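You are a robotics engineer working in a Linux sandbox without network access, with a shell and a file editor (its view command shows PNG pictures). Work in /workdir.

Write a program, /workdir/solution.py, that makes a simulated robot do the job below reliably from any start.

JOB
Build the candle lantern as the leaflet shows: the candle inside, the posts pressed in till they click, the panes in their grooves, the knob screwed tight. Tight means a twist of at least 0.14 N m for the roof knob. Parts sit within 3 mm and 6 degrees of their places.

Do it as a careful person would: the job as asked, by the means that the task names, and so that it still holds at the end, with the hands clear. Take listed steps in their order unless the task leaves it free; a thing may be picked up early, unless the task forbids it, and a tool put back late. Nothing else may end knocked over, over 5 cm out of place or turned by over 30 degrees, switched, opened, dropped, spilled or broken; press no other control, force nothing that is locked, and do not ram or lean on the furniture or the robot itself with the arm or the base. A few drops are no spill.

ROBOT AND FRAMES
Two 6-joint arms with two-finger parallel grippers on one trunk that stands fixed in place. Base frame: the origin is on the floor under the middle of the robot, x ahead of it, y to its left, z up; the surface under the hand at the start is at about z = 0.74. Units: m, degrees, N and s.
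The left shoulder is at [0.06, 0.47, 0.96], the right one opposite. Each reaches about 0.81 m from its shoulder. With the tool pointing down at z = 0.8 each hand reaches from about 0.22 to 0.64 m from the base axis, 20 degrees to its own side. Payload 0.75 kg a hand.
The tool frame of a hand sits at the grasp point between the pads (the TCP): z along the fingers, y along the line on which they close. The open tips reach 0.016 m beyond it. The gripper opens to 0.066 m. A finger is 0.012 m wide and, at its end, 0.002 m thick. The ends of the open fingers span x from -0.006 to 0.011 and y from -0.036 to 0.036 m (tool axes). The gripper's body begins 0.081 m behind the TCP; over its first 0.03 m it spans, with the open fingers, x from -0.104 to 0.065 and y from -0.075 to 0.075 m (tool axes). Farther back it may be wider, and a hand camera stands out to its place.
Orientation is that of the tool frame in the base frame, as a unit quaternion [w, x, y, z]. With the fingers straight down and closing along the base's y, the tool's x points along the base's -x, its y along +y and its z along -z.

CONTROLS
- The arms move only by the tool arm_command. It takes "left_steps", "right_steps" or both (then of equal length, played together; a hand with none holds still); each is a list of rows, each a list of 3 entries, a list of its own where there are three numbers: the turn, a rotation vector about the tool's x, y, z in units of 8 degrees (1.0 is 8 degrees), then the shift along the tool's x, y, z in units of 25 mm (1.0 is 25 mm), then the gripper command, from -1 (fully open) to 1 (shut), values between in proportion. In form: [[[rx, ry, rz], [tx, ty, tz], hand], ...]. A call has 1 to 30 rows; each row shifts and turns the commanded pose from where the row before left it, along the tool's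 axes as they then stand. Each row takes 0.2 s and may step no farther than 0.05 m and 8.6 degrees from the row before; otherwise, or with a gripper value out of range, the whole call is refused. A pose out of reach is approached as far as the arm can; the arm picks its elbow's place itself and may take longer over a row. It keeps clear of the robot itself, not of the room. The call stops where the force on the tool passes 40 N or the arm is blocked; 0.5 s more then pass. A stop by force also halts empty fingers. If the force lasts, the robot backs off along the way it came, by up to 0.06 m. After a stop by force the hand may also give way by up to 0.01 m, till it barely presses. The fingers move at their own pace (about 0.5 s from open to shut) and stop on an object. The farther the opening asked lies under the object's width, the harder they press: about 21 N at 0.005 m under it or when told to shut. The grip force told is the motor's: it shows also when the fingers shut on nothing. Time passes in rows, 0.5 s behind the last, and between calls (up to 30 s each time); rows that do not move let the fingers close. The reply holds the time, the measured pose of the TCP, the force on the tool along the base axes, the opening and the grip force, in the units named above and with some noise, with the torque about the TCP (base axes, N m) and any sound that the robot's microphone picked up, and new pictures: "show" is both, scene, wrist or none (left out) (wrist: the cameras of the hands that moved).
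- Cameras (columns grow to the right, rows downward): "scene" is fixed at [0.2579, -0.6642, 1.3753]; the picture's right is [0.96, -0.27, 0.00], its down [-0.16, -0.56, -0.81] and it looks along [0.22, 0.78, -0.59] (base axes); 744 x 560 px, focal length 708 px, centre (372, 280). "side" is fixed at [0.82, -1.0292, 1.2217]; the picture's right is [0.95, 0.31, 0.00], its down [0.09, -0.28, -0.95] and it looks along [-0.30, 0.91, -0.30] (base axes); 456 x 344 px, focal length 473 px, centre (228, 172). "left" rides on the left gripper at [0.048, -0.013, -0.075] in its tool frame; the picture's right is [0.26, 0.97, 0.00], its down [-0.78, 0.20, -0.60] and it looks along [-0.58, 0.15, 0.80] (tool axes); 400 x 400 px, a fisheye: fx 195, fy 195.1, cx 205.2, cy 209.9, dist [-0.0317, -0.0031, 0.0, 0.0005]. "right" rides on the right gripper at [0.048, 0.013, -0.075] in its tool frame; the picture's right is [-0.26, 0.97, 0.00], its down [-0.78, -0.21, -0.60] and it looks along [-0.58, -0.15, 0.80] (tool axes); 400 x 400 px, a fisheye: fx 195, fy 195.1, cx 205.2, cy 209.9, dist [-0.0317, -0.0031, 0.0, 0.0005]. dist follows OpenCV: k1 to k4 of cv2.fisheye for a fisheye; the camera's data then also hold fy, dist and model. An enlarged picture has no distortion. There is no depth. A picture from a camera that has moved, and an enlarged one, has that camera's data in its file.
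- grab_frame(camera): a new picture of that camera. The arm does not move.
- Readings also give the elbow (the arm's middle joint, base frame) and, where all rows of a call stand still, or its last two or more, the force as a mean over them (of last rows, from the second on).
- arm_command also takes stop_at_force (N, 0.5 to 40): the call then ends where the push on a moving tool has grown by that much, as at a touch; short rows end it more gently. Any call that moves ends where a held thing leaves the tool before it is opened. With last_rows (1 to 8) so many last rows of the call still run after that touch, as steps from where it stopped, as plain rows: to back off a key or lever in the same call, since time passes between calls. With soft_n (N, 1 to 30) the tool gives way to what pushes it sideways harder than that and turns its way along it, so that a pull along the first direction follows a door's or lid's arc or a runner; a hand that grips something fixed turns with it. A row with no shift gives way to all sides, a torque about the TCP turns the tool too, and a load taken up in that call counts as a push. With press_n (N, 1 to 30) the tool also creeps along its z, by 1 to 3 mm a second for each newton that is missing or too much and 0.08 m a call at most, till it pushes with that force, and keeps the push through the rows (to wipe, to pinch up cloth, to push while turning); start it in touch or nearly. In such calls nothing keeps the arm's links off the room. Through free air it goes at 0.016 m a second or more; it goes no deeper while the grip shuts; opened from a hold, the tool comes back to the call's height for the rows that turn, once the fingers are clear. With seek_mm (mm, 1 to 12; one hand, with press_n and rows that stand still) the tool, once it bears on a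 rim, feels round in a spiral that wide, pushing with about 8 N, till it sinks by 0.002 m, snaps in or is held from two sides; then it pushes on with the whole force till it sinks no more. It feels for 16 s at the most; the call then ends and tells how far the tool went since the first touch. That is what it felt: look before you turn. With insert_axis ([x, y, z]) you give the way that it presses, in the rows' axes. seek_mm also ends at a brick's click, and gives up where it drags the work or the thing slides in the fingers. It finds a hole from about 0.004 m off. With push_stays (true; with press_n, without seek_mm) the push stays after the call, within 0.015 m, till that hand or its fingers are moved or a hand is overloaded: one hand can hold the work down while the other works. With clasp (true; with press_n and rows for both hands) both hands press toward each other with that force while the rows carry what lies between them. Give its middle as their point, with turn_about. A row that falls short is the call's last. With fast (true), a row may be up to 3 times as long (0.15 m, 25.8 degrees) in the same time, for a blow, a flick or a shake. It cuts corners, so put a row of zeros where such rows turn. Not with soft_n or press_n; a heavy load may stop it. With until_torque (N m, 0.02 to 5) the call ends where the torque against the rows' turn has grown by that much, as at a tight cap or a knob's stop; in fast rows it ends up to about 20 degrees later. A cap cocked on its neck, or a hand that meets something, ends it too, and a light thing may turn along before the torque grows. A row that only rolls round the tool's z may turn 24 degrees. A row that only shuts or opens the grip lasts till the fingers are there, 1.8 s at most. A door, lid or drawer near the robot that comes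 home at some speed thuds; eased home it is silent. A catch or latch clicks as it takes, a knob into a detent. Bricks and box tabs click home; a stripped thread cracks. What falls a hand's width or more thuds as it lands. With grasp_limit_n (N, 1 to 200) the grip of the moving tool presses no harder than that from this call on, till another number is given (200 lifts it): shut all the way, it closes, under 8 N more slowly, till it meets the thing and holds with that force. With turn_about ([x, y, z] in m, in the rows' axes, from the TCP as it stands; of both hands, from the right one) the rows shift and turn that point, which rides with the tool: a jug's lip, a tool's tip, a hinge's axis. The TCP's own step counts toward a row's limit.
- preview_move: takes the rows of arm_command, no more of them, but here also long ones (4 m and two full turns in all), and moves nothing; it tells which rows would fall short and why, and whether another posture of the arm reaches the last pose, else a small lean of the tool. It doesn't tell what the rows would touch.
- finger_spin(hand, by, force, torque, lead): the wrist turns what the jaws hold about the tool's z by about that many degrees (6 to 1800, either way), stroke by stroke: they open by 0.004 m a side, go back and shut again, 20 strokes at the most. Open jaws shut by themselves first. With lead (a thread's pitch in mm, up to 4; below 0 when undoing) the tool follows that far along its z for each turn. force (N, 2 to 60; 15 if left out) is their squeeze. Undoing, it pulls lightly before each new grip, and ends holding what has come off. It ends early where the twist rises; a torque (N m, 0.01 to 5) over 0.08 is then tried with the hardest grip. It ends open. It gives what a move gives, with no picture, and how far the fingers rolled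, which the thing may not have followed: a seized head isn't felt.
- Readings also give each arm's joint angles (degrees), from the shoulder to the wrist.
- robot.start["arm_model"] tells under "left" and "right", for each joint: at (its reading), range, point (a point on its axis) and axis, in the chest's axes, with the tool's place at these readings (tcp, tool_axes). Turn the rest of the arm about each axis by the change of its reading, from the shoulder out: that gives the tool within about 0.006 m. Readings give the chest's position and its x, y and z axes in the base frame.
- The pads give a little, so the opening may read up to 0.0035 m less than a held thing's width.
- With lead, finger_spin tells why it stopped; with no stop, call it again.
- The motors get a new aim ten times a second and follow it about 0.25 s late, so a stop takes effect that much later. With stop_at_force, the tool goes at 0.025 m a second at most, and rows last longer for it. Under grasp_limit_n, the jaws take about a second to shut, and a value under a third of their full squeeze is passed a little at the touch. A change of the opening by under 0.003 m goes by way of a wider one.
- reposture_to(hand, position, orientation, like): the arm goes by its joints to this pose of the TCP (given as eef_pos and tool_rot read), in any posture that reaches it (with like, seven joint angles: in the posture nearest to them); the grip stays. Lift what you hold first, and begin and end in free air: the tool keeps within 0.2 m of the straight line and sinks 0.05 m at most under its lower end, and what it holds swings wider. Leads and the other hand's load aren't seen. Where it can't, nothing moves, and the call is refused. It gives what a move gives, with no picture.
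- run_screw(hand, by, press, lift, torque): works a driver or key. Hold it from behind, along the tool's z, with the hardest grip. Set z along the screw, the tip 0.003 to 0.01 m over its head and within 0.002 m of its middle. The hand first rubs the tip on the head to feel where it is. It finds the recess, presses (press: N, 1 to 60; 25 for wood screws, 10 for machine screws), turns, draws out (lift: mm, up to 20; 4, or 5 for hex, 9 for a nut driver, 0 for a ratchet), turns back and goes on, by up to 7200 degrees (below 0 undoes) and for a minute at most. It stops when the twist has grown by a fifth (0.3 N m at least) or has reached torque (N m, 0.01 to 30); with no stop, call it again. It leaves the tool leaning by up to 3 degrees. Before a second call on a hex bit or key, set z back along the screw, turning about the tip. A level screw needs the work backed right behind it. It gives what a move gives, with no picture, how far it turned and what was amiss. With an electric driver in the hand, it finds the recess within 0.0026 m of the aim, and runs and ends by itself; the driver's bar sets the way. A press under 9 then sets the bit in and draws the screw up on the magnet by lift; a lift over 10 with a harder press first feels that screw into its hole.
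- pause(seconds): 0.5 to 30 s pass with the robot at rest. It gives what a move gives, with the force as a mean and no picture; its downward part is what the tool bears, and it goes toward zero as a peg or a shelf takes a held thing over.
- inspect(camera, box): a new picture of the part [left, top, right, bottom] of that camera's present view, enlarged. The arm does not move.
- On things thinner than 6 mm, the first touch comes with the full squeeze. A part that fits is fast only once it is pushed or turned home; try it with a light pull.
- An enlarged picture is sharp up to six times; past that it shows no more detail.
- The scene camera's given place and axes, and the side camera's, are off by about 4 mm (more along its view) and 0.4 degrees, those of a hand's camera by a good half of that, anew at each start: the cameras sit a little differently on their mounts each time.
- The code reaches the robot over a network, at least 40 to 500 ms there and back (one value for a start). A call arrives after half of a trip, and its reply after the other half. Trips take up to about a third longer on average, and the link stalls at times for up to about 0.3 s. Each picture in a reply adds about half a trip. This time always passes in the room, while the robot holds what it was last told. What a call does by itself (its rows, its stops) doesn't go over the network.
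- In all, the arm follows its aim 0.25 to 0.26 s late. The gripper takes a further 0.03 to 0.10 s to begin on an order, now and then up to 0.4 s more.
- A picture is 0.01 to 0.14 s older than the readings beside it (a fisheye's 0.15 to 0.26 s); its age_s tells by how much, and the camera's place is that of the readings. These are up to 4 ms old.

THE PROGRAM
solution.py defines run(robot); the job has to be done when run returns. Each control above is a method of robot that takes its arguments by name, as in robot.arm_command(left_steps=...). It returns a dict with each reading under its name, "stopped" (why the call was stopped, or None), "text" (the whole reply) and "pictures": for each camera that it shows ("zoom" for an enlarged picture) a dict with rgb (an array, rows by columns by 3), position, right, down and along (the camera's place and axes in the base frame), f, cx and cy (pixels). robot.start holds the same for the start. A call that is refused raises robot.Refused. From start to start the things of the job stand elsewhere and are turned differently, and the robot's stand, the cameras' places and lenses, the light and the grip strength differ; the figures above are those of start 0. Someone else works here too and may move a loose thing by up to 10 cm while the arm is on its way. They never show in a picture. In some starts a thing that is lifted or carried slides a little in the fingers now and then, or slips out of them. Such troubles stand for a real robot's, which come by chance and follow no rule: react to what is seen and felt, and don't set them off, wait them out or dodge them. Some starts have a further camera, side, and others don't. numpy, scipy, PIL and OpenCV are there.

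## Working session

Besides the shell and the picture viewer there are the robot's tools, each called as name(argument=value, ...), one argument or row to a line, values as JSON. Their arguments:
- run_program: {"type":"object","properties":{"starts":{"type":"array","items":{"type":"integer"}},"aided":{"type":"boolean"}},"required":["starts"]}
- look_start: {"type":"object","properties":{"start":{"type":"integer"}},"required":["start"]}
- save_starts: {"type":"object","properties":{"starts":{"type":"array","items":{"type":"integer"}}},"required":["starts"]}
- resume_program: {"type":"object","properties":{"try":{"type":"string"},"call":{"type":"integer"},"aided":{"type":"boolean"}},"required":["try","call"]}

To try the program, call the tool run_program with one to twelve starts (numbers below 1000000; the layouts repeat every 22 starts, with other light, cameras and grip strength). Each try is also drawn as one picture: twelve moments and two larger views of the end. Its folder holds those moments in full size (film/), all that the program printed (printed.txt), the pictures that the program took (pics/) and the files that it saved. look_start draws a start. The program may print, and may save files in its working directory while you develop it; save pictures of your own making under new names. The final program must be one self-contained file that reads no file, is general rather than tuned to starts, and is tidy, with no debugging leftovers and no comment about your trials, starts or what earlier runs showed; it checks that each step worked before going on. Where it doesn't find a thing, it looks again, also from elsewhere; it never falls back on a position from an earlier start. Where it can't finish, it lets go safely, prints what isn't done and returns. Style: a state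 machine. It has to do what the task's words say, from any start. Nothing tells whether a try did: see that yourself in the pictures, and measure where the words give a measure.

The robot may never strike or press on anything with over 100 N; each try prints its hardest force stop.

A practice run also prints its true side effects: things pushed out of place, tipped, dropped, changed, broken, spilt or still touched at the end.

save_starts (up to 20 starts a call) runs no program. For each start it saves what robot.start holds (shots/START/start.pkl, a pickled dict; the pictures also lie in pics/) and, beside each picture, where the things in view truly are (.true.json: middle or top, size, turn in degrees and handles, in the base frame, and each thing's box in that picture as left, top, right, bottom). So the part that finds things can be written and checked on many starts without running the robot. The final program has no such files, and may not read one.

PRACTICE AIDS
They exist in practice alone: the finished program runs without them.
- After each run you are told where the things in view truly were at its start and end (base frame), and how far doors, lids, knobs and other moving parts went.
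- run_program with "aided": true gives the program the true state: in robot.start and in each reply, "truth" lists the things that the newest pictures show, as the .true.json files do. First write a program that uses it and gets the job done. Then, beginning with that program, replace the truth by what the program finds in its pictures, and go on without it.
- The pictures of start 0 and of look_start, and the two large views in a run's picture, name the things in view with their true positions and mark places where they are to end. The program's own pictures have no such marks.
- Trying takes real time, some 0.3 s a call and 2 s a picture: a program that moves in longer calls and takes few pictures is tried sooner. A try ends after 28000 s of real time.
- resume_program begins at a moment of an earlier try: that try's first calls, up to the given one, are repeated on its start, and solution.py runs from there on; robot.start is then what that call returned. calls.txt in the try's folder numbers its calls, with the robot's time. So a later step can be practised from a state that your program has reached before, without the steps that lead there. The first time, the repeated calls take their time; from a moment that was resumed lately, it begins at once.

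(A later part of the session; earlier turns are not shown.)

```bash
cd /workdir && cat src/70_work.py
```

```text
# ---------------------------------------------------------------- handling

FIRM_HOLD = np.r_[1.5 * MM, 0.8 * MM, 0.8 * MM, 0.3 * DEG, 0.5 * DEG, 0.3 * DEG]
LOOSE_HOLD = np.r_[3 * MM, 0.8 * MM, 3 * MM, 0.3 * DEG, 4 * DEG, 0.3 * DEG]
SLIDES = np.array([(along, across) for along in np.arange(-8, 29, 1.5) for across in np.arange(-8, 8.1, 1.0)]) * MM
WORK_AREA = np.array([(x, y, z) for x in (0.24, 0.72) for y in (-0.3, 0.36) for z in (TABLE, TABLE + 0.11)])
# Where each hand may wait: x, y and heading.
RESTS = {"left": ((0.28, 0.48, 0), (0.45, 0.48, 0)), "right": ((0.25, -0.70, -50), (0.11, -0.76, -80), (0.50, -0.55, 0))}
# Where the left hand looks from: x, y, z, heading, pitch and roll. The right hand mirrors it.
SURVEY = ((0.40, 0.22, 0.99, 0, 25, 0), (0.50, 0.16, 0.97, -35, 15, 0), (0.36, 0.10, 1.00, 40, 30, 0),
          (0.47, 0.02, 0.98, 5, 35, 0), (0.33, 0.03, 0.98, -30, 15, 0), (0.54, 0.24, 1.00, 30, 5, 0),
          (0.42, 0.14, 1.02, -55, 25, 0), (0.50, 0.08, 0.93, 0, 25, 145), (0.50, 0.08, 0.93, 0, 25, -145))


def top_of(thing):
    return apply(thing.T, thing.shape.corners)[:, 2].max() + (0.009 if thing.kind in ("post", "roof") else 0)


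def rest_pose(arm, eye):
    """The place to wait in which the arm hides the least of the table from that eye."""
    def hidden(T):
        tiles = np.array([(x, y, TABLE) for x, y in TILES])
        return np.any([shape.hides(apply(inv(where), tiles), apply(inv(where), eye))
                       for shape, where in arm.solids(arm.joints(T))], axis=0).sum() // 4
    return min((pose((x, y, 1.0), pointing(heading * DEG)) for x, y, heading in RESTS[arm.name]), key=hidden)


def slid_fit(views, shape, grasped, tool, others):
    """The best fit of a held part among all the ways in which it may have slid down and swung between the pads.

    The roof is held by its round chimney, so it may also have spun.
    """
    group, spins = [(shape, grasped)], np.arange(-12, 13, 4) * DEG if shape is SHAPES["roof"] else np.zeros(1)
    down = unit(-tool[2, :3] * (1, 0, 1))
    shifts = SLIDES @ np.array([down, np.cross((0, 1, 0), down)])
    starts = []
    for band in np.arange(-28, 29, 4):
        poses = tool @ np.array([pose(R=rot_y((band + tip) * DEG)) for tip in (-4 / 3, 0, 4 / 3)]).repeat(len(shifts), 0)
        poses[:, :3, 3] += np.tile(shifts, (3, 1)) @ tool[:3, :3].T
        outlines = [Outline(view, group, tool @ pose(down * 0.008, rot_y(band * DEG)), others) for view in views]
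        for spin in (spun(grasped, angle) @ inv(grasped) for angle in spins):
            scores = mean_scores(outlines, poses @ spin, 2)
            starts.append((scores.max(), poses[scores.argmax()] @ spin))
    starts.sort(key=lambda start: -start[0])
    return max((refine(views, group, T, LOOSE_HOLD, others, play=adjoint(grasped)[:, 5] * spins.max() / 4)
                for _, T in starts[:6]), key=lambda fit: fit.match)


class Worker:
    """The two arms, the room's camera and the picture of the table that they share."""

    def __init__(self, robot):
        self.robot = robot
        self.arms = [Arm(robot, "left"), Arm(robot, "right")]
        self.scene = Watcher(robot, "scene", self.arms)
        self.rests = {arm: rest_pose(arm, View(robot.start["pictures"]["scene"]).T[:3, 3]) for arm in self.arms}
        self.world = World()
        self.troubles = 0

    def other(self, arm):
        return self.arms[arm is self.arms[0]]

    def park(self, arm):
        if apart(arm.tool, self.rests[arm]) > 0.05:
            arm.follow(plan_path(self.world, arm, self.rests[arm], 0.04))

    def travel(self, arm, goal):
        self.park(self.other(arm))
        arm.follow(plan_path(self.world, arm, goal, 0.025 if arm.held else 0.04))

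    def rise(self, arm, height, pace=0.01):
        arm.glide(within_reach(arm, lifted(arm.tool, height)), pace, free=False)

    def scene_view(self):
        return self.scene.zoom(self.scene.look(), WORK_AREA)

    def overview(self):
        """The work area as the room's camera sees it, with both arms out of the way."""
        for arm in self.arms:
            self.park(arm)
        return self.scene_view()

    def survey_views(self, arm, stations=SURVEY):
        views = []
        for x, y, z, heading, pitch, roll in stations:
            point = (x, y * arm.side, z)
            T = spun(pose(point, pointing(arm.heading_to(point) + heading * DEG * arm.side, pitch * DEG)), roll * DEG)
            while clearance(arm.hand_solids(T, arm.asked), self.world.solids()) < 0.04:
                T = within_reach(arm, lifted(T, 0.02))
            self.travel(arm, T)
            views.append(arm.look())
        return views

    def look_round(self):
        """Views by the room's camera and by each empty hand; after each further trouble from other stations."""
        views, first = [self.overview()], 1 + 3 * max(0, self.troubles - 1)
        dev_snap(self, views[0])  #D
        for arm in self.arms:
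            views += [] if arm.held else self.survey_views(arm, [SURVEY[(first + k) % 7] for k in range(3)])
        return views

    def review(self, scanned, views):
        """Checks each thing on the table against the views, and searches the scanned ones for those that are lost."""
        world = self.world
        for thing in world.roots():
            group, others = world.group(thing)
            fit = refine(views, group, thing.T, ON_TABLE, others)
            print("  review", thing.kind, round(fit.match, 2), fit.count, fmt(gap(thing.T, fit.T)))  #D
            if fit.match > PRESENT:
                thing.put(on_table(place_of(fit.T)))
            elif fit.count > 20:
                thing.lose()
        for thing in world.lost():
            find(scanned, views, world, thing)

    def map_table(self, fixed, moving):
        """Finds the flaws of the arms and cameras from the things, and more things from the mended views."""
        world, views = self.world, fixed + moving
        for _ in range(3):
            for view in moving:
                aim_view(view, world)
            for thing, supports in calibrate(views, world).items():
                if thing.kind not in FOLDS or np.median(supports or [0]) < 0.65:
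                    thing.lose((None, thing.T))
            missing = [thing for thing in world.lost() if thing.kind in FOLDS]
            self.review(fixed + moving[2::3], views)
            if all(thing.lost for thing in missing):
                break
        supports = calibrate(views, world, reaches=(3, 2))
        print("  supports", {t.kind: round(float(np.median(s)), 2) for t, s in supports.items() if s})  #D
        return views

    def check_neighbours(self, view, thing):
        """Makes sure that the things which the view shows large still stand where they did."""
        for other in self.world.roots():
            if other is not thing.root and other.shape.radius > 0.1 * norm(other.T[:3, 3] - view.T[:3, 3]):
                group, others = self.world.group(other)
                fit = refine([view], group, other.T, ON_TABLE, others)
                if fit.count: print("  other", other.kind, round(fit.match, 2), fit.count)  #D
                if fit.count > 40 and fit.match < 0.25:
                    raise Trouble(f"the {other.kind} is not where it was")

    def track(self, views, thing, without=None):
        """Brings the place of a thing on the table, with all that rides on it, up to date."""
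        root = thing.root
        group, others = self.world.group(root, without)
        fit = refine(views, group, root.T, ON_TABLE, others)
        for _ in range(2):
            if fit.support < 0.6 or fit.match < PRESENT:
                start, _ = sweep(views, group, fit.T, 0.02, 0.001, np.arange(-9, 10, 3) * DEG, others)
                fit = max(fit, refine(views, group, start, ON_TABLE, others), key=lambda f: f.match)
        print("  track", root.kind, round(fit.support, 2), round(fit.match, 2), fit.count, fmt(gap(root.T, fit.T)))  #D
        if fit.support < 0.45 or fit.match < PRESENT or fit.count < 15:
            raise Trouble(f"the {root.kind} is not where it was")
        root.put(on_table(place_of(fit.T)))

    def check_grip(self, arm):
        if not GRIPS[arm.held.kind].holds(arm.opening):
            raise Trouble(f"the {arm.held.kind} has left the fingers")

    def check_hold(self, arm, views):
        """Brings the held part's place in the fingers up to date; it may have slid or tipped between the pads."""
        self.check_grip(arm)
        thing = arm.held
        others, spin = self.world.solids([thing]), adjoint(arm.grasped)[:, 5] * 2 * DEG * (thing.kind == "roof")
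        fit = refine(views, [(thing.shape, arm.grasped)], arm.tool, FIRM_HOLD, others, (8, 6, 4, 2.5, 2), spin)
        print("  hold", round(fit.support, 2), round(fit.match, 2), fit.count, fmt(gap(arm.tool, fit.T)), round(arm.opening * 1000, 1))  #D
        if fit.support < 0.8:
            slid = slid_fit(views, thing.shape, arm.grasped, arm.tool, others)
            print("   slid?", round(slid.support, 2), round(slid.match, 2), fmt(gap(arm.tool, slid.T)))  #D
            if slid.support > max(0.6, fit.support + 0.08) and slid.match > fit.match:
                fit, arm.grasped = slid, inv(arm.tool) @ slid.T @ arm.grasped
                thing.put(arm.tool @ arm.grasped, arm)
                return fit
        thing.put(fit.T @ arm.grasped, arm)
        return fit

    def pinch(self, carry):
        """Goes over the part, looks where it is, comes down and shuts the fingers on it."""
        thing, arm, grip = carry.thing, carry.arm, carry.grip
        height = max(0.04, top_of(thing) + 0.035 - (thing.T @ carry.grasp)[2, 3])
        arm.asked = grip.opening
        self.travel(arm, within_reach(arm, lifted(thing.T @ carry.grasp, height)))
        view = arm.look()
        self.track([view], thing)
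        if not self.troubles:
            self.check_neighbours(view, thing)
        arm.settle(within_reach(arm, lifted(thing.T @ carry.grasp, height - 0.012)), 2 * MM, 3 * MM, tries=2)
        miss = arm.settle(thing.T @ carry.grasp, 0.8 * MM, 1.5 * MM, tries=3)
        if norm(miss) > 6 * MM:
            raise Trouble(f"the hand does not get to the {thing.kind}")
        if thing.kind == "base":
            arm.glide(thing.T @ carry.grasp, free=False, push=-grip.push * UP)
            miss = gap(thing.T @ carry.grasp, arm.tool)[:3]  #D
        arm.grip(0.0, grasp_limit_n=200)
        print("  pinch", thing.kind, "miss", (miss * 1000).round(1), "opening %.1f" % (arm.opening * 1000))  #D
        if not grip.holds(arm.opening):
            raise Trouble(f"the fingers missed the {thing.kind}")

    def take(self, carry):
        thing, arm = carry.thing, carry.arm
        self.pinch(carry)
        off = gap(arm.tool, thing.T @ carry.grasp) * (1, 0, 1, 0, 1, thing.kind == "roof")
        arm.held, arm.grasped = thing, nudged(np.eye(4), off) @ inv(carry.grasp)
        thing.put(arm.tool @ arm.grasped, arm)

    def back_off(self, arm):
        """Takes a hand up from whatever it touches. It keeps a part that it still holds."""
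        if arm.held and not GRIPS[arm.held.kind].holds(arm.opening):
            arm.held.lose()
            arm.held = None
        if apart(arm.tool, self.rests[arm]) > 0.05:
            arm.friction = Friction()
            arm.relax()
            if not arm.held:
                arm.grip(max(arm.asked, arm.opening + 0.012))
            self.rise(arm, 0.05)

    def withdraw(self, carry):
        """Opens the fingers and draws them up clear of the part."""
        arm = carry.arm
        arm.relax()
        arm.grip(carry.grip.opening)
        arm.held = None
        self.rise(arm, max(0.03, top_of(carry.thing) + 0.045 - arm.tool[2, 3]))
```

```bash
cd /workdir && cat src/90_machine.py
```

```text
# ---------------------------------------------------------------- the job

SEATED = np.r_[2 * MM, 2 * MM, 2 * MM, 3 * DEG, 3 * DEG, 3 * DEG]
ON_STUD = np.r_[0.5 * MM, 0.5 * MM, 5 * MM, 0.5 * DEG, 0.5 * DEG, 0.1 * DEG]
BESIDE = {"socket": ("base",), "candle": ("base", "socket"), "frame": ("post", "pane"), "roof": ("frame", "knob"),
          "knob": ("roof",)}
HAULS = {"socket": {"post rack": post_rack_hauls, "base": base_hauls}, "pane": {"pane rack": pane_rack_hauls}}
RACK_SINKS = {"post rack": TENON * MM, "pane rack": 0.018}
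ROLL_RANGE = 160 * DEG
TIGHT = 0.2


class Seat:
    """A place in the lantern, in the base's frame (mm), and the part that sits in it."""

    def __init__(self, kind, x, y, z, quarter=0):
        self.kind, self.local, self.part = kind, upright(x * MM, y * MM, z * MM, quarter * math.pi / 2), None


def lantern_seats():
    top = BASE_TOP + POST_TOP
    return [Seat("socket", 0, 0, BASE_TOP - RECESS_DEPTH), Seat("candle", 0, 0, BASE_TOP - RECESS_DEPTH + SOCKET_FLOOR),
            *(Seat("post", sx * POST_SPAN, sy * POST_SPAN, BASE_TOP) for sx, sy in CORNERS),
            *(Seat("pane", x * POST_SPAN, y * POST_SPAN, BASE_TOP, x) for x, y in ((0, 1), (1, 0), (0, -1), (-1, 0))),
            Seat("frame", 0, 0, top), Seat("roof", 0, 0, top + FRAME_TOP - SPIGOT),
            Seat("knob", 0, 0, top + FRAME_TOP - SPIGOT + CHIMNEY_TOP)]


class Job:
    """A carry under way. Its goal rides with the holder, if it has one; it fills the seat, if it has one."""

    def __init__(self, carry, holder=None, sink=0.0, seat=None):
        self.carry, self.arm, self.thing = carry, carry.arm, carry.thing
        self.holder, self.sink, self.seat = holder, sink, seat
        self.local = inv(holder.T) @ carry.goal if holder else carry.goal
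        self.origin = (self.thing.parent, self.thing.local)
        self.tries = self.setbacks = 0

    def turn_back(self):
        """Makes the place that the part came from its goal."""
        self.holder, self.local = self.origin
        self.sink = RACK_SINKS.get(self.holder.kind, self.sink) if self.holder else 0.0
        self.seat, self.tries = None, 0

    @property
    def goal(self):
        return self.holder.T @ self.local if self.holder else self.local

    @property
    def covers(self):
        """Whether the held part hides its seat from the hand's camera."""
        return self.seat is not None and self.seat.kind == "roof"

    @property
    def height(self):
        return self.thing.T[2, 3] - self.goal[2, 3]

    def tool(self, height):
        """The tool's pose that holds the part so high over its goal. From the third try on it feels round it."""
        aside = 0.0 if self.tries < 2 else 2.2 * MM if self.thing.kind in ("frame", "roof") else 1.2 * MM
        way = self.tries * 137 * DEG
        return shifted(self.goal, (aside * math.cos(way), aside * math.sin(way), height)) @ inv(self.thing.local)


class Builder(Worker):
    """The state machine. Each state is a method that returns the name of the next."""

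    def __init__(self, robot):
        super().__init__(robot)
        self.seats = lantern_seats()
        self.job = self.haul = None
        self.record = self.attempts = 0

    def work(self, state="survey"):
        while state:
            dev_state(self, state)  #D
            try:
                state = getattr(self, state)()
            except Trouble as trouble:
                print(f"{state}: {trouble}")
                self.troubles += 1
                state = ("report" if state == "clear" else "clear" if state == "give_up"
                         else "recover" if self.troubles < 7 else "give_up")

    @property
    def base(self):
        return self.world.one("base")

    def open_seats(self):
        """The empty seats of the step that is due, the farthest from the left shoulder first."""
        empty = [seat for seat in self.seats if seat.part is None]
        return sorted((seat for seat in empty if seat.kind == empty[0].kind),
                      key=lambda seat: -apart(self.base.T @ seat.local, self.arms[0].shoulder))

    def spare_parts(self, kind):
        """The parts of a kind that are not yet built in, the nearest to the left shoulder first."""
        used = [seat.part for seat in self.seats]
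        return sorted((thing for thing in self.world.all(kind) if thing not in used),
                      key=lambda thing: apart(thing.T, self.arms[0].shoulder))

    # -- looking

    def survey(self):
        """Looks over the table with all the cameras, from many places."""
        world = self.world
        fixed = [self.scene_view(), self.overview()]
        self.review(fixed, fixed)
        views = self.map_table(fixed, [view for arm in reversed(self.arms) for view in self.survey_views(arm)])
        for arm in self.arms: print(arm.name, (arm.flaws / np.r_[[DEG] * 6, [MM] * 3, [DEG] * 3, [MM] * 3, [DEG] * 3]).round(1))  #D
        world.edge = near_edge(views, world)
        for thing in world.roots():
            thing.home = thing.T
        return "recover" if world.lost() else "decide"

    def recover(self):
        """Draws the hands back, looks where everything is now, and goes on from there."""
        job = self.job
        for arm in self.arms:
            self.back_off(arm)
        if self.world.edge is None:
            return "survey"
        if job and not job.arm.held and not (job.seat and job.seat.part):
            job.thing.lose(job.origin, (job.holder, job.local))
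            job.thing.failures.append((job.arm, job.carry.pitch))
        goal = job and job.goal
        self.audit()
        if not (job and job.arm.held):
            return "decide"
        job.setbacks += 1
        if job.tries >= 8 or job.setbacks == 3 or apart(goal, job.goal) > 0.02:
            job.turn_back()
        return "carry"

    def audit(self):
        """Looks round the table and at the roof or the part just set in, and empties its seat if it is not in it."""
        views = self.look_round()
        self.review(views[::2], views)
        for seat in self.seats:
            part = seat.part
            if part and not self.base.lost and seat.kind != "post" and (seat.kind == "roof" or self.job and self.job.seat is seat):
                fit = seek(views, self.world, part, part.T)
                if fit.count > 40 and not sits(fit, part.T):
                    print(f"audit: the {part.kind} is out of its seat")
                    seat.part = None
                    part.lose((part.parent, part.local))
                    find(views[::2], views, self.world, part)
        if self.base.lost or self.world.lost() and self.troubles < 3:
            raise Trouble("not found: " + ", ".join(thing.kind for thing in self.world.lost()))

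    # -- choosing

    def decide(self):
        self.job, seats = None, self.open_seats()
        filled = sum(seat.part is not None for seat in self.seats)
        if filled > self.record:
            self.record, self.attempts, self.troubles = filled, 0, 0
        self.attempts += 1
        if self.attempts > 20:
            return "give_up"
        if not seats:
            return "inspect"
        self.haul = self.due_haul(seats[0].kind)
        if self.haul and not self.haul.blockers:
            return "drag"
        carry = self.haul and plan_aside(self.world, self.arms, self.haul.blockers[0], self.haul)
        self.job = Job(carry) if carry else self.due_job(seats)
        if self.job is None:
            raise Trouble(f"no way found to go on with the {seats[0].kind}")
        return "sight" if self.job.covers and self.job.thing.parent is None else "fetch"

    def due_haul(self, step):
        for kind, planner in HAULS.get(step, {}).items():
            haul = self.world.one(kind).hauled < 4 and plan_haul(self.world, self.arms, planner(self.world))
            if haul:
                return haul
        return None

    def due_job(self, seats):
        """A carry into one of the seats, or else to a spot on the table from where that will be possible."""
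        kind, base = seats[0].kind, self.base
        grip, arms, pitches = GRIPS[kind], self.arms, None
        if kind == "knob":
            point = apply(base.T @ seats[0].local, (0, 0, grip.height + grip.depth + grip.sink + 0.021))
            arms = [arm for arm in arms if arm.slack(pose(point, pointing(arm.heading_to(point)))) > 0]
            pitches = [0.0]
        beside = [thing for thing in self.world.members(base) if thing.kind in BESIDE.get(kind, ())]
        parts, best = self.spare_parts(kind), None
        for seat in seats:
            for part in parts:
                carry = plan_carry(self.world, arms, part, [base.T @ seat.local], grip.sink, pitches, beside)
                if carry and (best is None or carry.merit > best.carry.merit):
                    best = Job(carry, base, grip.sink, seat)
                if best and best.carry.merit > 0.25:
                    return best
        loose = parts and kind in ASIDE_COSTS and parts[0].parent is None
        if loose and arms and (best is None or kind == "knob" and self.attempts < 4):
            taker = min(arms, key=lambda arm: apart(parts[0].T, arm.shoulder))
            carry = plan_handover(self.world, self.arms, parts[0], taker)
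            return Job(carry) if carry else best
        return best

    # -- moving the base and the racks

    def drag(self):
        thing, carry, way = self.haul.thing, self.haul.carry, self.haul.way
        arm = carry.arm
        print("  drag", thing.kind, (way[-1] - way[0]) / (MM, MM, DEG), "merit", round(carry.merit, 2), arm.name, show(carry.grasp))  #D
        thing.hauled += 1
        self.pinch(carry)
        link = inv(thing.T) @ arm.tool
        length = np.linalg.norm(np.diff(way, axis=0) * (1, 1, 0.12), axis=1).sum()
        shares = np.linspace(0, 1, 2 + int(length / 0.011))[1:]
        places = np.array([np.interp(shares, np.linspace(0, 1, len(way)), column) for column in way.T]).T
        if thing.kind == "base":
            places = np.vstack([places, way[-1] + 0.005 * unit((way[-1] - way[-2]) * (1, 1, 0))])
        try:
            lag = arm.haul([on_table(place) @ link for place in places], carry.grip.push)
        finally:
            thing.put(on_table(place_of(arm.tool @ inv(link))))
        self.withdraw(carry)
        self.track([arm.look()], thing)
        print("  dragged, off", (place_of(thing.T) - way[-1]) / (MM, MM, DEG))  #D
        if lag > 0.015:
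            raise Trouble(f"the {thing.kind} did not follow")
        return "decide"

    # -- carrying a part

    def sight(self):
        """The part will hide its seat from the hand's camera, so the empty hand first looks from the same place."""
        job, arm = self.job, self.job.arm
        self.travel(arm, lifted(job.goal @ job.carry.grasp, job.sink + 0.01))
        self.track([arm.look()], job.holder)
        return "fetch"

    def fetch(self):
        job = self.job
        print("  plan", job.thing.kind, "seat" if job.seat else "table", round(job.carry.merit, 2), job.arm.name, show(job.thing.T @ job.carry.grasp), "->", show(job.goal @ job.carry.grasp))  #D
        if job.thing.kind == "knob" and job.thing.parent:
            self.pinch(job.carry)
            return "screw"
        self.take(job.carry)
        self.rise(job.arm, 0.03, 0.005)
        self.check_hold(job.arm, [job.arm.look()])
        if job.seat and job.thing.kind == "knob":
            job.local = spun(job.local, job.arm.joints(job.tool(0))[5] + ROLL_RANGE - 10 * DEG)
        return "carry"

    def carry(self):
        job = self.job
        self.travel(job.arm, within_reach(job.arm, job.tool(job.sink + 0.033)))
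        return "align"

    def look_at_job(self):
        """Measures the held part and its holder in the same pictures. Gives how far that shifted the tool's goal."""
        job, arm, thing = self.job, self.job.arm, self.job.thing
        before, views = job.tool(0), [arm.look()]
        if thing.kind in ("post", "pane"):
            views.append(arm.zoom(views[0], apply(thing.T, thing.shape.corners[thing.shape.corners[:, 2] < 0.02])))
        self.check_grip(arm)
        if job.holder and not job.covers:
            self.track(views, job.holder)
        fit = self.check_hold(arm, views)
        if job.seat and fit.support < 0.6 and fit.match < 0.45:
            raise Trouble(f"the {thing.kind} cannot be made out in the fingers")
        return apart(before @ thing.local, job.tool(0) @ thing.local)

    def align(self):
        job = self.job
        tip = (0, 0, -TENON * MM if job.thing.kind == "post" else 0)
        self.look_at_job()
        job.arm.settle(job.tool(job.sink + 0.008), 1.5 * MM, 2 * MM, apply(job.thing.local, tip), tries=3)
        for _ in range(3 if job.holder else 0):
            shift = self.look_at_job()
            miss = job.arm.settle(job.tool(job.sink + 0.006), 0.5 * MM, 2 * MM, apply(job.thing.local, tip))
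            print("  aligned", round(shift * 1000, 2), (miss * 1000).round(2), "off", fmt(gap(job.goal, job.thing.T)))  #D
            if norm(miss) > 4 * MM:
                raise Trouble(f"the {job.thing.kind} does not come to rest over its place")
            if shift < 1.2 * MM:
                break
        return "insert"

    def lower(self, height, pace=0.003, push=None):
        """Lowers the held part to that height over its goal. Gives by how much it stayed above that."""
        job = self.job
        job.arm.glide(job.tool(height), pace, free=False, push=None if push is None else -UP * push)
        print("  lower %.1f push %s:" % (height * 1000, push), fmt(gap(job.goal, job.thing.T)), job.arm.force, round(job.arm.opening * 1000, 1))  #D
        return job.height - height

    def insert(self):
        job = self.job
        if job.holder is None:
            self.lower(0.0, push=4)
            return "release"
        ways = {"post": self.press_post, "pane": self.slide_pane, "knob": self.start_knob}
        if ways.get(job.seat and job.seat.kind, self.set_in)():
            return "screw" if job.seat and job.seat.kind == "knob" else "release"
        job.arm.glide(job.tool(job.sink + 0.012), 0.005, free=False)
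        job.tries += 1
        print("retry:", job.thing.kind, job.tries)  #D
        if job.tries >= 8:
            raise Trouble(f"the {job.thing.kind} does not go in")
        return "align"

    def set_in(self):
        self.lower(0.0)
        return self.lower(0.0, push=min(8, self.job.carry.grip.push)) < min(3.5 * MM, 0.6 * self.job.sink)

    def press_post(self):
        arm, snaps = self.job.arm, self.job.arm.snaps
        if self.lower(0.003) > 0.006 and self.lower(0.003, push=6) > 0.006:
            return False
        for push in (self.job.carry.grip.push, 20, 26):
            self.lower(0.0, push=push)
            if arm.snaps > snaps:
                return True
        return False

    def slide_pane(self):
        job = self.job
        if self.lower(job.sink - 0.011) > 0.005 and self.lower(job.sink - 0.011, push=3) > 0.005:
            return False
        self.look_at_job()
        off = gap(job.goal, job.thing.T)
        print("  entered", fmt(off))  #D
        if abs(off[1]) + 0.04 * abs(off[5]) > 0.005 or job.height > job.sink - 0.004:
            return False
        if self.lower(job.sink / 2, 0.006) > 0.008 or self.lower(0.002, 0.006) > 0.008:
            return False
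        self.lower(0.0)
        return self.lower(0.0, push=job.carry.grip.push) < 0.008

    def start_knob(self):
        return self.lower(0.006, push=self.job.carry.grip.push) < 3.5 * MM

    def release(self):
        job, thing = self.job, self.job.thing
        self.check_grip(job.arm)
        thing.put(job.goal, job.holder)
        job.arm.held = None
        if job.seat:
            job.seat.part = thing
        self.withdraw(job.carry)
        view = job.arm.look()
        if job.holder is None:
            self.track([view], thing)
            return "decide"
        if not job.covers:
            self.track([view], job.holder, without=thing)
        fit = refine([view], alone(thing), thing.T, SEATED, self.world.solids([thing]))
        print("  seated", round(fit.support, 2), fit.count, fmt(gap(thing.T, fit.T)), "match", round(fit.match, 2))  #D
        if not sits(fit, thing.T):
            raise Trouble(f"the {thing.kind} does not sit right")
        return "decide"

    # -- the knob

    def rest_knob(self, height):
        """From here on the knob rides on the roof's stud, that high over its seat."""
        job, knob = self.job, self.job.thing
        knob.put(lifted(job.goal, height), self.world.one("roof"))
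        job.arm.held, job.origin = None, (knob.parent, knob.local)

    def bear_on_knob(self):
        """Grips the knob hard and presses it down, so that the roof stays in the frame while it is turned."""
        arm = self.job.arm
        arm.grip(0.0, grasp_limit_n=200)
        if not self.job.carry.grip.holds(arm.opening):
            raise Trouble("the fingers missed the knob")
        arm.glide(lifted(arm.tool, -1.5 * MM), free=False, push=-4 * UP)

    def regrip_knob(self):
        """Opens the fingers, turns the wrist back, looks how far down the knob is and centres the hand on it."""
        job, arm, knob = self.job, self.job.arm, self.job.thing
        arm.relax()
        arm.grip(job.carry.grip.opening)
        arm.roll(-ROLL_RANGE - arm.q[5], 23 * DEG, rests=1)
        view = arm.look()
        self.track([view], job.holder, without=knob)
        fit = refine([view], alone(knob), lifted(job.goal, job.height), ON_STUD, self.world.solids([knob]))
        print("  knob", round(fit.support, 2), round(fit.match, 2), fit.count, fmt(gap(job.goal, fit.T)))  #D
        if fit.support < 0.5:
            raise Trouble("the knob is not on its stud")
        self.rest_knob(fit.T[2, 3] - job.goal[2, 3])
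        goal = knob.T @ job.carry.grip.tool(0.0, np.eye(4))
        miss = arm.settle(spun(goal, arm.q[5] - arm.joints(goal)[5]), 0.8 * MM, 1.5 * MM, tries=3)
        print("  centred", (miss * 1000).round(1))  #D

    def screw(self):
        job, arm = self.job, self.job.arm
        self.rest_knob(job.height)
        for _ in range(14):
            self.bear_on_knob()
            pace = 7 if job.height < 2.6 * MM else 20
            snug = arm.roll(ROLL_RANGE - arm.q[5], pace * DEG, until_torque=0.1)
            print("  stroke", snug, "q5 %.0f" % (arm.q[5] / DEG), round(arm.twist, 2), arm.force, round(arm.opening * 1000, 1))  #D
            self.regrip_knob()
            if snug and job.height < 2.5 * MM:
                return "tighten"
        raise Trouble("the knob does not run down")

    def tighten(self):
        """Turns on in small steps till the twist, less that of the idle wrist, shows the knob to be tight."""
        job, arm = self.job, self.job.arm

        def twists(count):
            for _ in range(count):
                arm.roll(1.5 * DEG, 2 * DEG, rests=3)
                yield arm.twist

        idle = np.mean(list(twists(5))[1:])
        self.bear_on_knob()
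        felt = [0.0]
        for twist in twists(60):
            felt.append(twist - idle)
            if np.mean(felt[-2:]) > TIGHT or (len(felt) > 8 and min(felt[-7:]) > 0.16):
                job.seat.part = job.thing
                break
        print("  tighten idle", round(idle, 3), np.round(felt, 2).tolist())  #D
        self.withdraw(job.carry)
        if job.seat.part is None:
            raise Trouble("the knob does not come tight")
        return "decide"

    # -- the end

    def inspect(self):
        self.audit()
        return "decide" if self.open_seats() else "clear"

    def give_up(self):
        """Takes a part that a hand still holds back to where it came from."""
        job = self.job
        if job and job.arm.held:
            job.turn_back()
            self.travel(job.arm, within_reach(job.arm, job.tool(job.sink + 0.02)))
            job.arm.settle(job.tool(job.sink + 0.006), 0.5 * MM, 2 * MM)
            self.lower(0.0, push=4)
            job.thing.put(job.goal, job.holder)
            self.withdraw(job.carry)
        return "clear"

    def clear(self):
        for arm in self.arms:
            if arm.asked < arm.opening:
                arm.grip(arm.opening + 0.012)
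            self.back_off(arm)
            self.park(arm)
        return "report"

    def report(self):
        missing = [seat.kind for seat in self.seats if seat.part is None]
        print("not done: " + ", ".join(missing) if missing else "The lantern is built.")
        return None


def run(robot):
    Builder(robot).work()
```

```bash
cd /workdir && cat src/60_plan.py
```

```text
# ---------------------------------------------------------------- grasps and paths

class Grip:
    """How a part is held and set in (mm, degrees, N).

    width: across the pads; height: of the pinch on the part; depth: of the pinch along the fingers from the TCP;
    folds: the part's symmetry about its axis; play: how much wider the fingers open; sink: how far the part slides
    into its seat, under that push; spots: where it may be pinched, the deeper the better; twists: of the pads against its faces;
    lead: how far ahead of the spot leaning fingers stand, so that their low corners lie on it.
    """

    def __init__(self, width, height, depth, folds, play, sink=0, push=0, spots=((0, 0, 0),), twists=(0,), steepest=40,
                 lead=0):
        self.width, self.height, self.depth, self.sink = width * MM, height * MM, depth * MM, sink * MM
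        self.push, self.lead = push, lead * MM
        self.turns = np.arange(folds) * 2 * math.pi / folds
        self.pitches = np.arange(0, steepest + 1, 10) * DEG
        self.ways = [pose(np.array(spot) * MM, rot_z(twist * DEG)) for spot in spots for twist in twists]
        self.opening = min(FULL_OPENING, self.width + play * MM)

    def holds(self, opening):
        return max(0.8 * MM, self.width - 4.5 * MM) < opening < self.width + 3 * MM

    def tool(self, pitch, way):
        """The tool's pose in the part's frame."""
        corner = max(0.0, self.depth - 0.009) * math.sin(pitch)
        reach = self.depth + max(0.0, pitch - 40 * DEG) * 0.015
        ahead = self.lead if pitch else 0.0
        return way @ pose((ahead, 0, self.height + corner), pointing(0, pitch)) @ pose((0, 0, -reach))


ROUND = 18
GRIPS = {
    "socket": Grip(46, 12.5, 12, ROUND, play=14, sink=RECESS_DEPTH, push=6),
    "candle": Grip(39, 37, 2, ROUND, play=18, sink=13, push=6, steepest=50),
    "post": Grip(18, 72, 2, 4, play=12, sink=TENON, push=14),
    "pane": Grip(3, 72, 2, 2, play=15, sink=POST_TOP, push=5, spots=((2, 0, 0), (11, 0, 4), (11, 0, 8), (11, 0, 12))),
    "frame": Grip(22, 7.5, 11, 4, play=14, sink=9, push=8, spots=((0, -44, 0), (0, 44, 0))),
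    "roof": Grip(34, 46, 8, 4, play=18, sink=SPIGOT, push=7, twists=(0, 45)),
    "knob": Grip(26.6, 14.5, 8, ROUND, play=16, sink=9, push=4, steepest=50),
}
HANDLES = {
    "base": Grip(42.3, 20.5, 16, 4, play=12, push=6, spots=((0, -44.85, 0), (0, 44.85, 0)), lead=5),
    "post": Grip(18, 56, 2, 4, play=12, steepest=20),
    "pane": Grip(3, 56, 6, 2, play=13),
}


class Carry:
    """A planned move of a part: the arm, the tool's pose in the part's frame, and where the part is to go."""

    def __init__(self, merit, thing, grip, arm, pitch, grasp, goal):
        self.merit, self.thing, self.grip = merit, thing, grip
        self.arm, self.pitch, self.grasp, self.goal = arm, pitch, grasp, goal


def spun(T, angle):
    return T @ pose(R=rot_z(angle))


def best_stance(arm, tools, rise, opening, obstacles, above=0.0):
    """Of the tool poses, the one with the most reach to spare and room around it, up to rise above it.

    Returns its merit, from 0 to 1, and its number, or None if none has a merit above the given one.
    """
    ranked = []
    for k, T in enumerate(tools):
        slack = min(arm.slack(T), arm.slack(lifted(T, rise)))
        if slack > 0:
            sideways = abs(arm.joints(T)[5]) / math.pi
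            ranked.append((min(1.0, 0.3 + slack / (28 * DEG)) * (1 - 0.25 * sideways ** 2), k))
    best = None
    for ease, k in sorted(ranked, reverse=True):
        room = 1.0
        for height in (0.0, 0.025, 0.06):
            if ease * room > above:
                hand = arm.hand_solids(lifted(tools[k], height), opening)
                room = min(room, (clearance(hand[:2], obstacles) + 0.001) / 0.012,
                           (min(clearance(hand[2:], obstacles), room_clearance(hand[2:])) - 0.003) / 0.016)
        if ease * room > above:
            above, best = ease * room, (ease * room, k)
    return best


def plan_carry(world, arms, thing, goals, sink=0.0, pitches=None, beside=(), drag=False):
    """The best way to take the thing to one of the goals; beside are things that the fingers may come near.

    With drag, the thing is a handle: it keeps its turn, and what it stands in comes along.
    """
    grip = (HANDLES if drag else GRIPS)[thing.kind]
    here = world.solids([thing, *beside])
    there = world.solids([*world.members(thing.root), *beside]) if drag else here
    best = None
    for pitch in grip.pitches if pitches is None else pitches:
        for arm in arms:
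            for way in grip.ways:
                liking = (1 - 0.5 * pitch - 10 * way[0, 3]) * (1 - 30 * way[2, 3]) * 0.75 ** thing.failures.count((arm, pitch))
                tool = grip.tool(pitch, way)
                grasps = [spun(np.eye(4), angle) @ tool for angle in grip.turns]
                for choice in np.arange(len(grasps)).reshape((-1, 1) if drag else (1, -1)):
                    floor = (best.merit if best else 0.03) / liking
                    take = best_stance(arm, [thing.T @ grasps[k] for k in choice], 0.03, grip.opening, here, floor)
                    if take is None:
                        continue
                    ends = [spun(goal, angle) for goal in goals for angle in grip.turns[choice]]
                    leave = best_stance(arm, [end @ tool for end in ends], sink + 0.02, grip.opening, there, floor)
                    if leave is not None:
                        k = choice[take[1]]
                        best = Carry(min(take[0], leave[0]) * liking, thing, grip, arm, pitch, grasps[k],
                                     spun(ends[leave[1]], -grip.turns[k]))
    return best


def within_reach(arm, T):
    """T, drawn toward the shoulder as far as the arm needs."""
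    for _ in range(60):
        q = arm.joints(T)
        if q[2] > JOINT_LOW[2] and q[1] < JOINT_HIGH[1]:
            break
        T = shifted(T, unit((arm.shoulder[:3, 3] - T[:3, 3]) * (1, 1, 0)) * 0.004)
    return T


def plan_path(world, arm, goal, pace):
    """Joint angles that lead up, over and down to goal, no higher than the things in the way demand."""
    start = arm.tool
    held = [thing for thing in world.things if thing.root.parent is arm]
    obstacles = world.solids(held)

    def room(T):
        bodies = arm.hand_solids(T, arm.asked if not held else arm.opening)
        bodies += [(thing.shape, T @ inv(start) @ thing.T) for thing in held]
        return min(clearance(bodies, obstacles), room_clearance(bodies))

    ample = 0.048 if held and arm.held.kind in ("candle", "post", "pane") else 0.03
    needed = min(ample, 0.9 * max(room(start), 0.01), 0.9 * max(room(goal), 0.01))
    best = None
    for height in np.arange(min(start[2, 3], goal[2, 3]), 1.13, 0.025):
        up, down = (within_reach(arm, lifted(T, max(0.0, height - T[2, 3]))) for T in (start, goal))
        first, last = arm.joints(up), arm.joints(down)
        count = 1 + int(max(norm(up[:3, 3] - down[:3, 3]) / pace, np.abs(last - first).max() / (4 * pace)))
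        shares = (1 - np.cos(np.linspace(0, math.pi, count + 3)[1:])) / 4 + np.linspace(0, 0.5, count + 3)[1:]
        over = [first + (last - first) * share for share in shares]
        spare = 1.0
        for q, share in zip(over, shares):
            far = min(share, 1 - share) * norm(up[:3, 3] - down[:3, 3])
            spare = min(spare, room(arm.tool_at(q)) - min(ample, needed + 0.3 * far))
            if spare < (best[0] if best else -1.0):
                break
        else:
            best = (spare, arm.line(start, up, pace) + over + arm.line(down, goal, 0.6 * pace))
            if spare >= 0:
                break
    return best[1] if best else arm.line(start, goal, 0.6 * pace)


# ---------------------------------------------------------------- laying out the work

SHOULDERS = np.array([[0.06, 0.47], [0.06, -0.47]])
UPRIGHT_REACH = 0.551
RACK_SHIFT, RACK_TURN = 0.037, 21 * DEG
ASIDE_COSTS = {"socket": 1.0, "candle": 1.2, "knob": 0.7, "frame": 2.2, "roof": 3.5}
HAUL_COST, BARRED = 1.3, 100.0


class Haul:
    """A way (x, y, yaw) on which to drag a thing over the table, and the parts that stand on it."""

    def __init__(self, thing, way, blockers, cost):
        self.thing, self.way, self.blockers, self.cost = thing, way, blockers, cost
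        self.stays = np.allclose(way[0], way[-1])
        self.goal = on_table(way[-1])
        self.carry = None


def footprint(thing):
    return apply(thing.T, np.vstack([thing.shape.points[::4], thing.shape.corners]))[:, :2]


def gaps(places, shape, thing):
    if np.linalg.norm(places[..., :2] - thing.T[:2, 3], axis=-1).min() > shape.radius + thing.shape.radius + 0.04:
        return np.full(places.shape[:-1], 0.04)
    return box_distances(places, shape, footprint(thing)).min(-1)


def edge_spare(world, places, shape):
    """How far the shape at each place keeps from the table's near edge."""
    hx, hy, _ = shape.corners.max(0)
    return places[..., 0] - hx * np.abs(np.cos(places[..., 2])) - hy * np.abs(np.sin(places[..., 2])) - world.edge


def wrist_distance(centres, yaws):
    """How far from the left shoulder the wrist is when a pane that stands so is held with a fair lean."""
    lean = 0.085 * np.stack([np.cos(yaws), np.sin(yaws)], axis=-1)
    return np.minimum(*(np.linalg.norm(centres + side * lean - SHOULDERS[0], axis=-1) for side in (-1, 1)))


def reach_cost(spare, ample):
    return np.maximum(ample - spare, 0) / 0.016 + np.maximum(0.004 - spare, 0) / 0.002


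def site_costs(world, places, leeway=0.0):
    """How hard it is for the arms to build with the base at each place."""
    xy, yaw = places[..., :2], places[..., 2]
    left, right = (np.linalg.norm(xy - shoulder, axis=-1) for shoulder in SHOULDERS)
    spare = [UPRIGHT_REACH - np.minimum(left, right), 0.695 - right, edge_spare(world, places, SHAPES["base"]) + 0.024]
    for a in yaw + np.arange(4).reshape(-1, *[1] * yaw.ndim) * math.pi / 2:
        spare.append(0.57 - wrist_distance(xy + POST_SPAN * MM * np.stack([np.sin(a), -np.cos(a)], axis=-1), a))
    return reach_cost(np.min(spare, axis=0) + leeway, 0.028) + 3.0 * (left > UPRIGHT_REACH + leeway)


def ranked_hauls(world, thing, ends, bows, costs, room):
    """The cheapest hauls along bowed ways to those ends. The first end is where the thing stands."""
    start = place_of(thing.T)
    share = np.linspace(0, 1, 9)[:, None, None]
    across = (ends - start)[:, [1, 0, 2]] * (1, -1, 0) * bows[:, None]
    ways = (start + (ends - start) * share + across * 4 * share * (1 - share)).transpose(1, 0, 2)
    moves = np.arange(len(ends)) > 0
    costs = costs + moves * (HAUL_COST + np.abs(bows) + 3 * np.linalg.norm((ends - start) * (1, 1, 0.1), axis=1))
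    costs += BARRED * (moves & (np.linalg.norm((ends - start) * (1, 1, 0.09), axis=1) < 0.016))
    blocked = {}
    for other in world.roots():
        if other is not thing:
            near = gaps(ways, thing.shape, other)
            blocked[other] = moves & ((near.min(1) < np.minimum(0.012, near[:, 0] - 0.002)) | (near[:, -1] < room))
            costs += np.where(blocked[other], ASIDE_COSTS.get(other.kind, BARRED),
                              moves * np.maximum(2.2 * room - near[:, -1], 0) * 15)
    return [Haul(thing, ways[k], [other for other in blocked if blocked[other][k]], costs[k])
            for k in np.argsort(costs)[:30] if k == 0 or costs[k] < BARRED]


def base_hauls(world):
    """Ways to sites where the left hand can stand upright over the lantern and both hands reach it."""
    base = world.one("base")
    start = place_of(base.T)
    grid = np.array(np.meshgrid(np.arange(0.31, 0.48, 0.01), np.arange(-0.09, 0.16, 0.01),
                                start[2] + np.arange(-45, 46, 15) * DEG, np.arange(-0.3, 0.31, 0.15))).reshape(4, -1).T
    grid = grid[site_costs(world, grid[:, :3]) % 3.0 < 1.0]
    grid = np.vstack([np.r_[start, 0], grid[site_costs(world, grid[:, :3]) < 4.0]])
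    costs = site_costs(world, grid[:, :3], leeway=0.007 * (np.arange(len(grid)) == 0))
    return ranked_hauls(world, base, grid[:, :3], grid[:, 3], costs, 0.017)


def rack_ends(world, rack, shifts, turns):
    """Where the rack stands, and places that it may take: those so shifted and turned from its home."""
    start, home = place_of(rack.T), place_of(rack.home)
    ends = np.array([(x, y, turn_) for x, y in shifts for turn_ in turns]) + home
    ends[:, 2] = start[2] + wrap(ends[:, 2] - start[2])
    return np.vstack([start, ends[edge_spare(world, ends, rack.shape) > -0.012]]), home


def pane_rack_hauls(world):
    """Ways that bring the farthest pane in the rack within the left arm's reach."""
    rack = world.one("pane rack")
    steps = np.arange(-0.036, 0.037, 0.006)
    ends, home = rack_ends(world, rack, [(x, y) for x in steps for y in steps if math.hypot(x, y) < RACK_SHIFT],
                           np.linspace(-RACK_TURN, RACK_TURN, 15))
    across = np.stack([-np.sin(ends[:, 2]), np.cos(ends[:, 2])], axis=-1)
    spare = np.min([np.ones(len(ends))] + [0.592 - wrist_distance(ends[:, :2] + across * pane.local[1, 3], ends[:, 2])
                                           for pane in world.children(rack)], axis=0)
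    strays = np.square(np.c_[ends[:, :2] - home[:2], wrap(ends[:, 2] - home[2])] / (RACK_SHIFT, RACK_SHIFT, RACK_TURN))
    costs = reach_cost(spare, 0.024) + 0.3 * strays.sum(1)
    return ranked_hauls(world, rack, ends, np.zeros(len(ends)), costs, 0.005)


def post_rack_hauls(world):
    """Shifts of the post rack, ranked by how well they make room for the base and the pane rack."""
    rack, base = world.one("post rack"), world.one("base")
    if apart(rack.T, rack.home) > RACK_SHIFT / 2:
        return []
    shifts = [RACK_SHIFT * np.array([math.cos(a), math.sin(a)]) for a in np.arange(12) * math.pi / 6]
    ends, _ = rack_ends(world, rack, shifts, [0.0])
    hauls = ranked_hauls(world, rack, ends, np.zeros(len(ends)), np.zeros(len(ends)), 0.008)
    before, least = (rack.T, base.T), math.inf
    for haul in hauls:
        if haul.cost + HAUL_COST < least:
            rack.put(haul.goal)
            site = base_hauls(world)[0]
            base.put(site.goal)
            haul.cost += site.cost + pane_rack_hauls(world)[0].cost
            least = min(least, haul.cost)
            rack.put(before[0])
            base.put(before[1])
        else:
            haul.cost = math.inf
    return sorted(hauls, key=lambda haul: haul.cost)


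def plan_haul(world, arms, hauls):
    """The first of the hauls for which a hand finds a good hold; None if staying is better."""
    for haul in hauls:
        if haul.stays:
            break
        thing = haul.thing
        carries = [plan_carry(world, arms, handle, [haul.goal @ inv(thing.T) @ handle.T], beside=haul.blockers, drag=True)
                   for handle in ([thing] if thing.kind == "base" else world.children(thing))]
        haul.carry = max(filter(None, carries), key=lambda carry: carry.merit, default=None)
        if haul.carry and haul.carry.merit > 0.15:
            return haul
    return None


def free_spots(world, thing, kept=None):
    """Poses on bare table with finger room for the thing, off the way of a haul that is to be kept free."""
    half = thing.shape.corners[:, :2].max()
    places = np.array(np.meshgrid(np.arange(world.edge + 0.012 + half, 0.64, 0.02), np.arange(half - 0.26, 0.45, 0.02),
                                  [yaw_of(thing.T)])).reshape(3, -1).T
    others = [other for other in world.roots() if other is not thing]
    free = np.all([gaps(places, thing.shape, other) > 0.02 for other in others], axis=0)
    ways = [(other.shape, place_of(other.T)[None]) for other in others]
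    for shape, way in ways + ([(kept.thing.shape, kept.way)] if kept else []):
        free &= box_distances(way, shape, places).min(0) > half + 0.03
    return [on_table(place) for place in places[free]]


def plan_relay(world, arms, thing, spots):
    """A carry to one of the spots, the earlier in the list the better."""
    best = None
    for arm in arms:
        near = [T for T in spots if apart(T, arm.shoulder) < 0.68]
        for first in range(0, min(len(near), 60), 6):
            carry = plan_carry(world, [arm], thing, near[first:first + 6])
            if carry and (best is None or carry.merit > best.merit + 0.05):
                best = carry
            if carry and carry.merit > 0.5 - first / 60:
                break
    return best


def plan_aside(world, arms, thing, kept):
    """A carry out of the way of a haul, to a free spot nearby from which the thing can be taken again later."""
    site = kept.goal if kept.thing.kind == "base" else world.one("base").T
    room = 0.0 if thing.kind in ("socket", "candle") else 0.18

    def detour(T):
        far = min(apart(T, arm.shoulder) for arm in arms)
        return apart(T, thing.T) + 3 * (max(0.0, far - 0.56) + max(0.0, room - apart(T, site)) + max(0.0, 0.29 - T[0, 3]))
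    return plan_relay(world, arms, thing, sorted(free_spots(world, thing, kept), key=detour))


def plan_handover(world, arms, thing, taker):
    """A carry to a free spot where the taker gets a better hold of the thing."""
    base = world.one("base")
    spots = sorted((T for T in free_spots(world, thing) if apart(T, thing.T) > 0.03),
                   key=lambda T: apart(T, thing.T) + 3 * max(0.0, 0.17 - apart(T, base.T)))
    for reach in (0.56, 0.67):
        carry = plan_relay(world, arms, thing, [T for T in spots if 0.25 < apart(T, taker.shoulder) < reach])
        if carry:
            return carry
    return None
```

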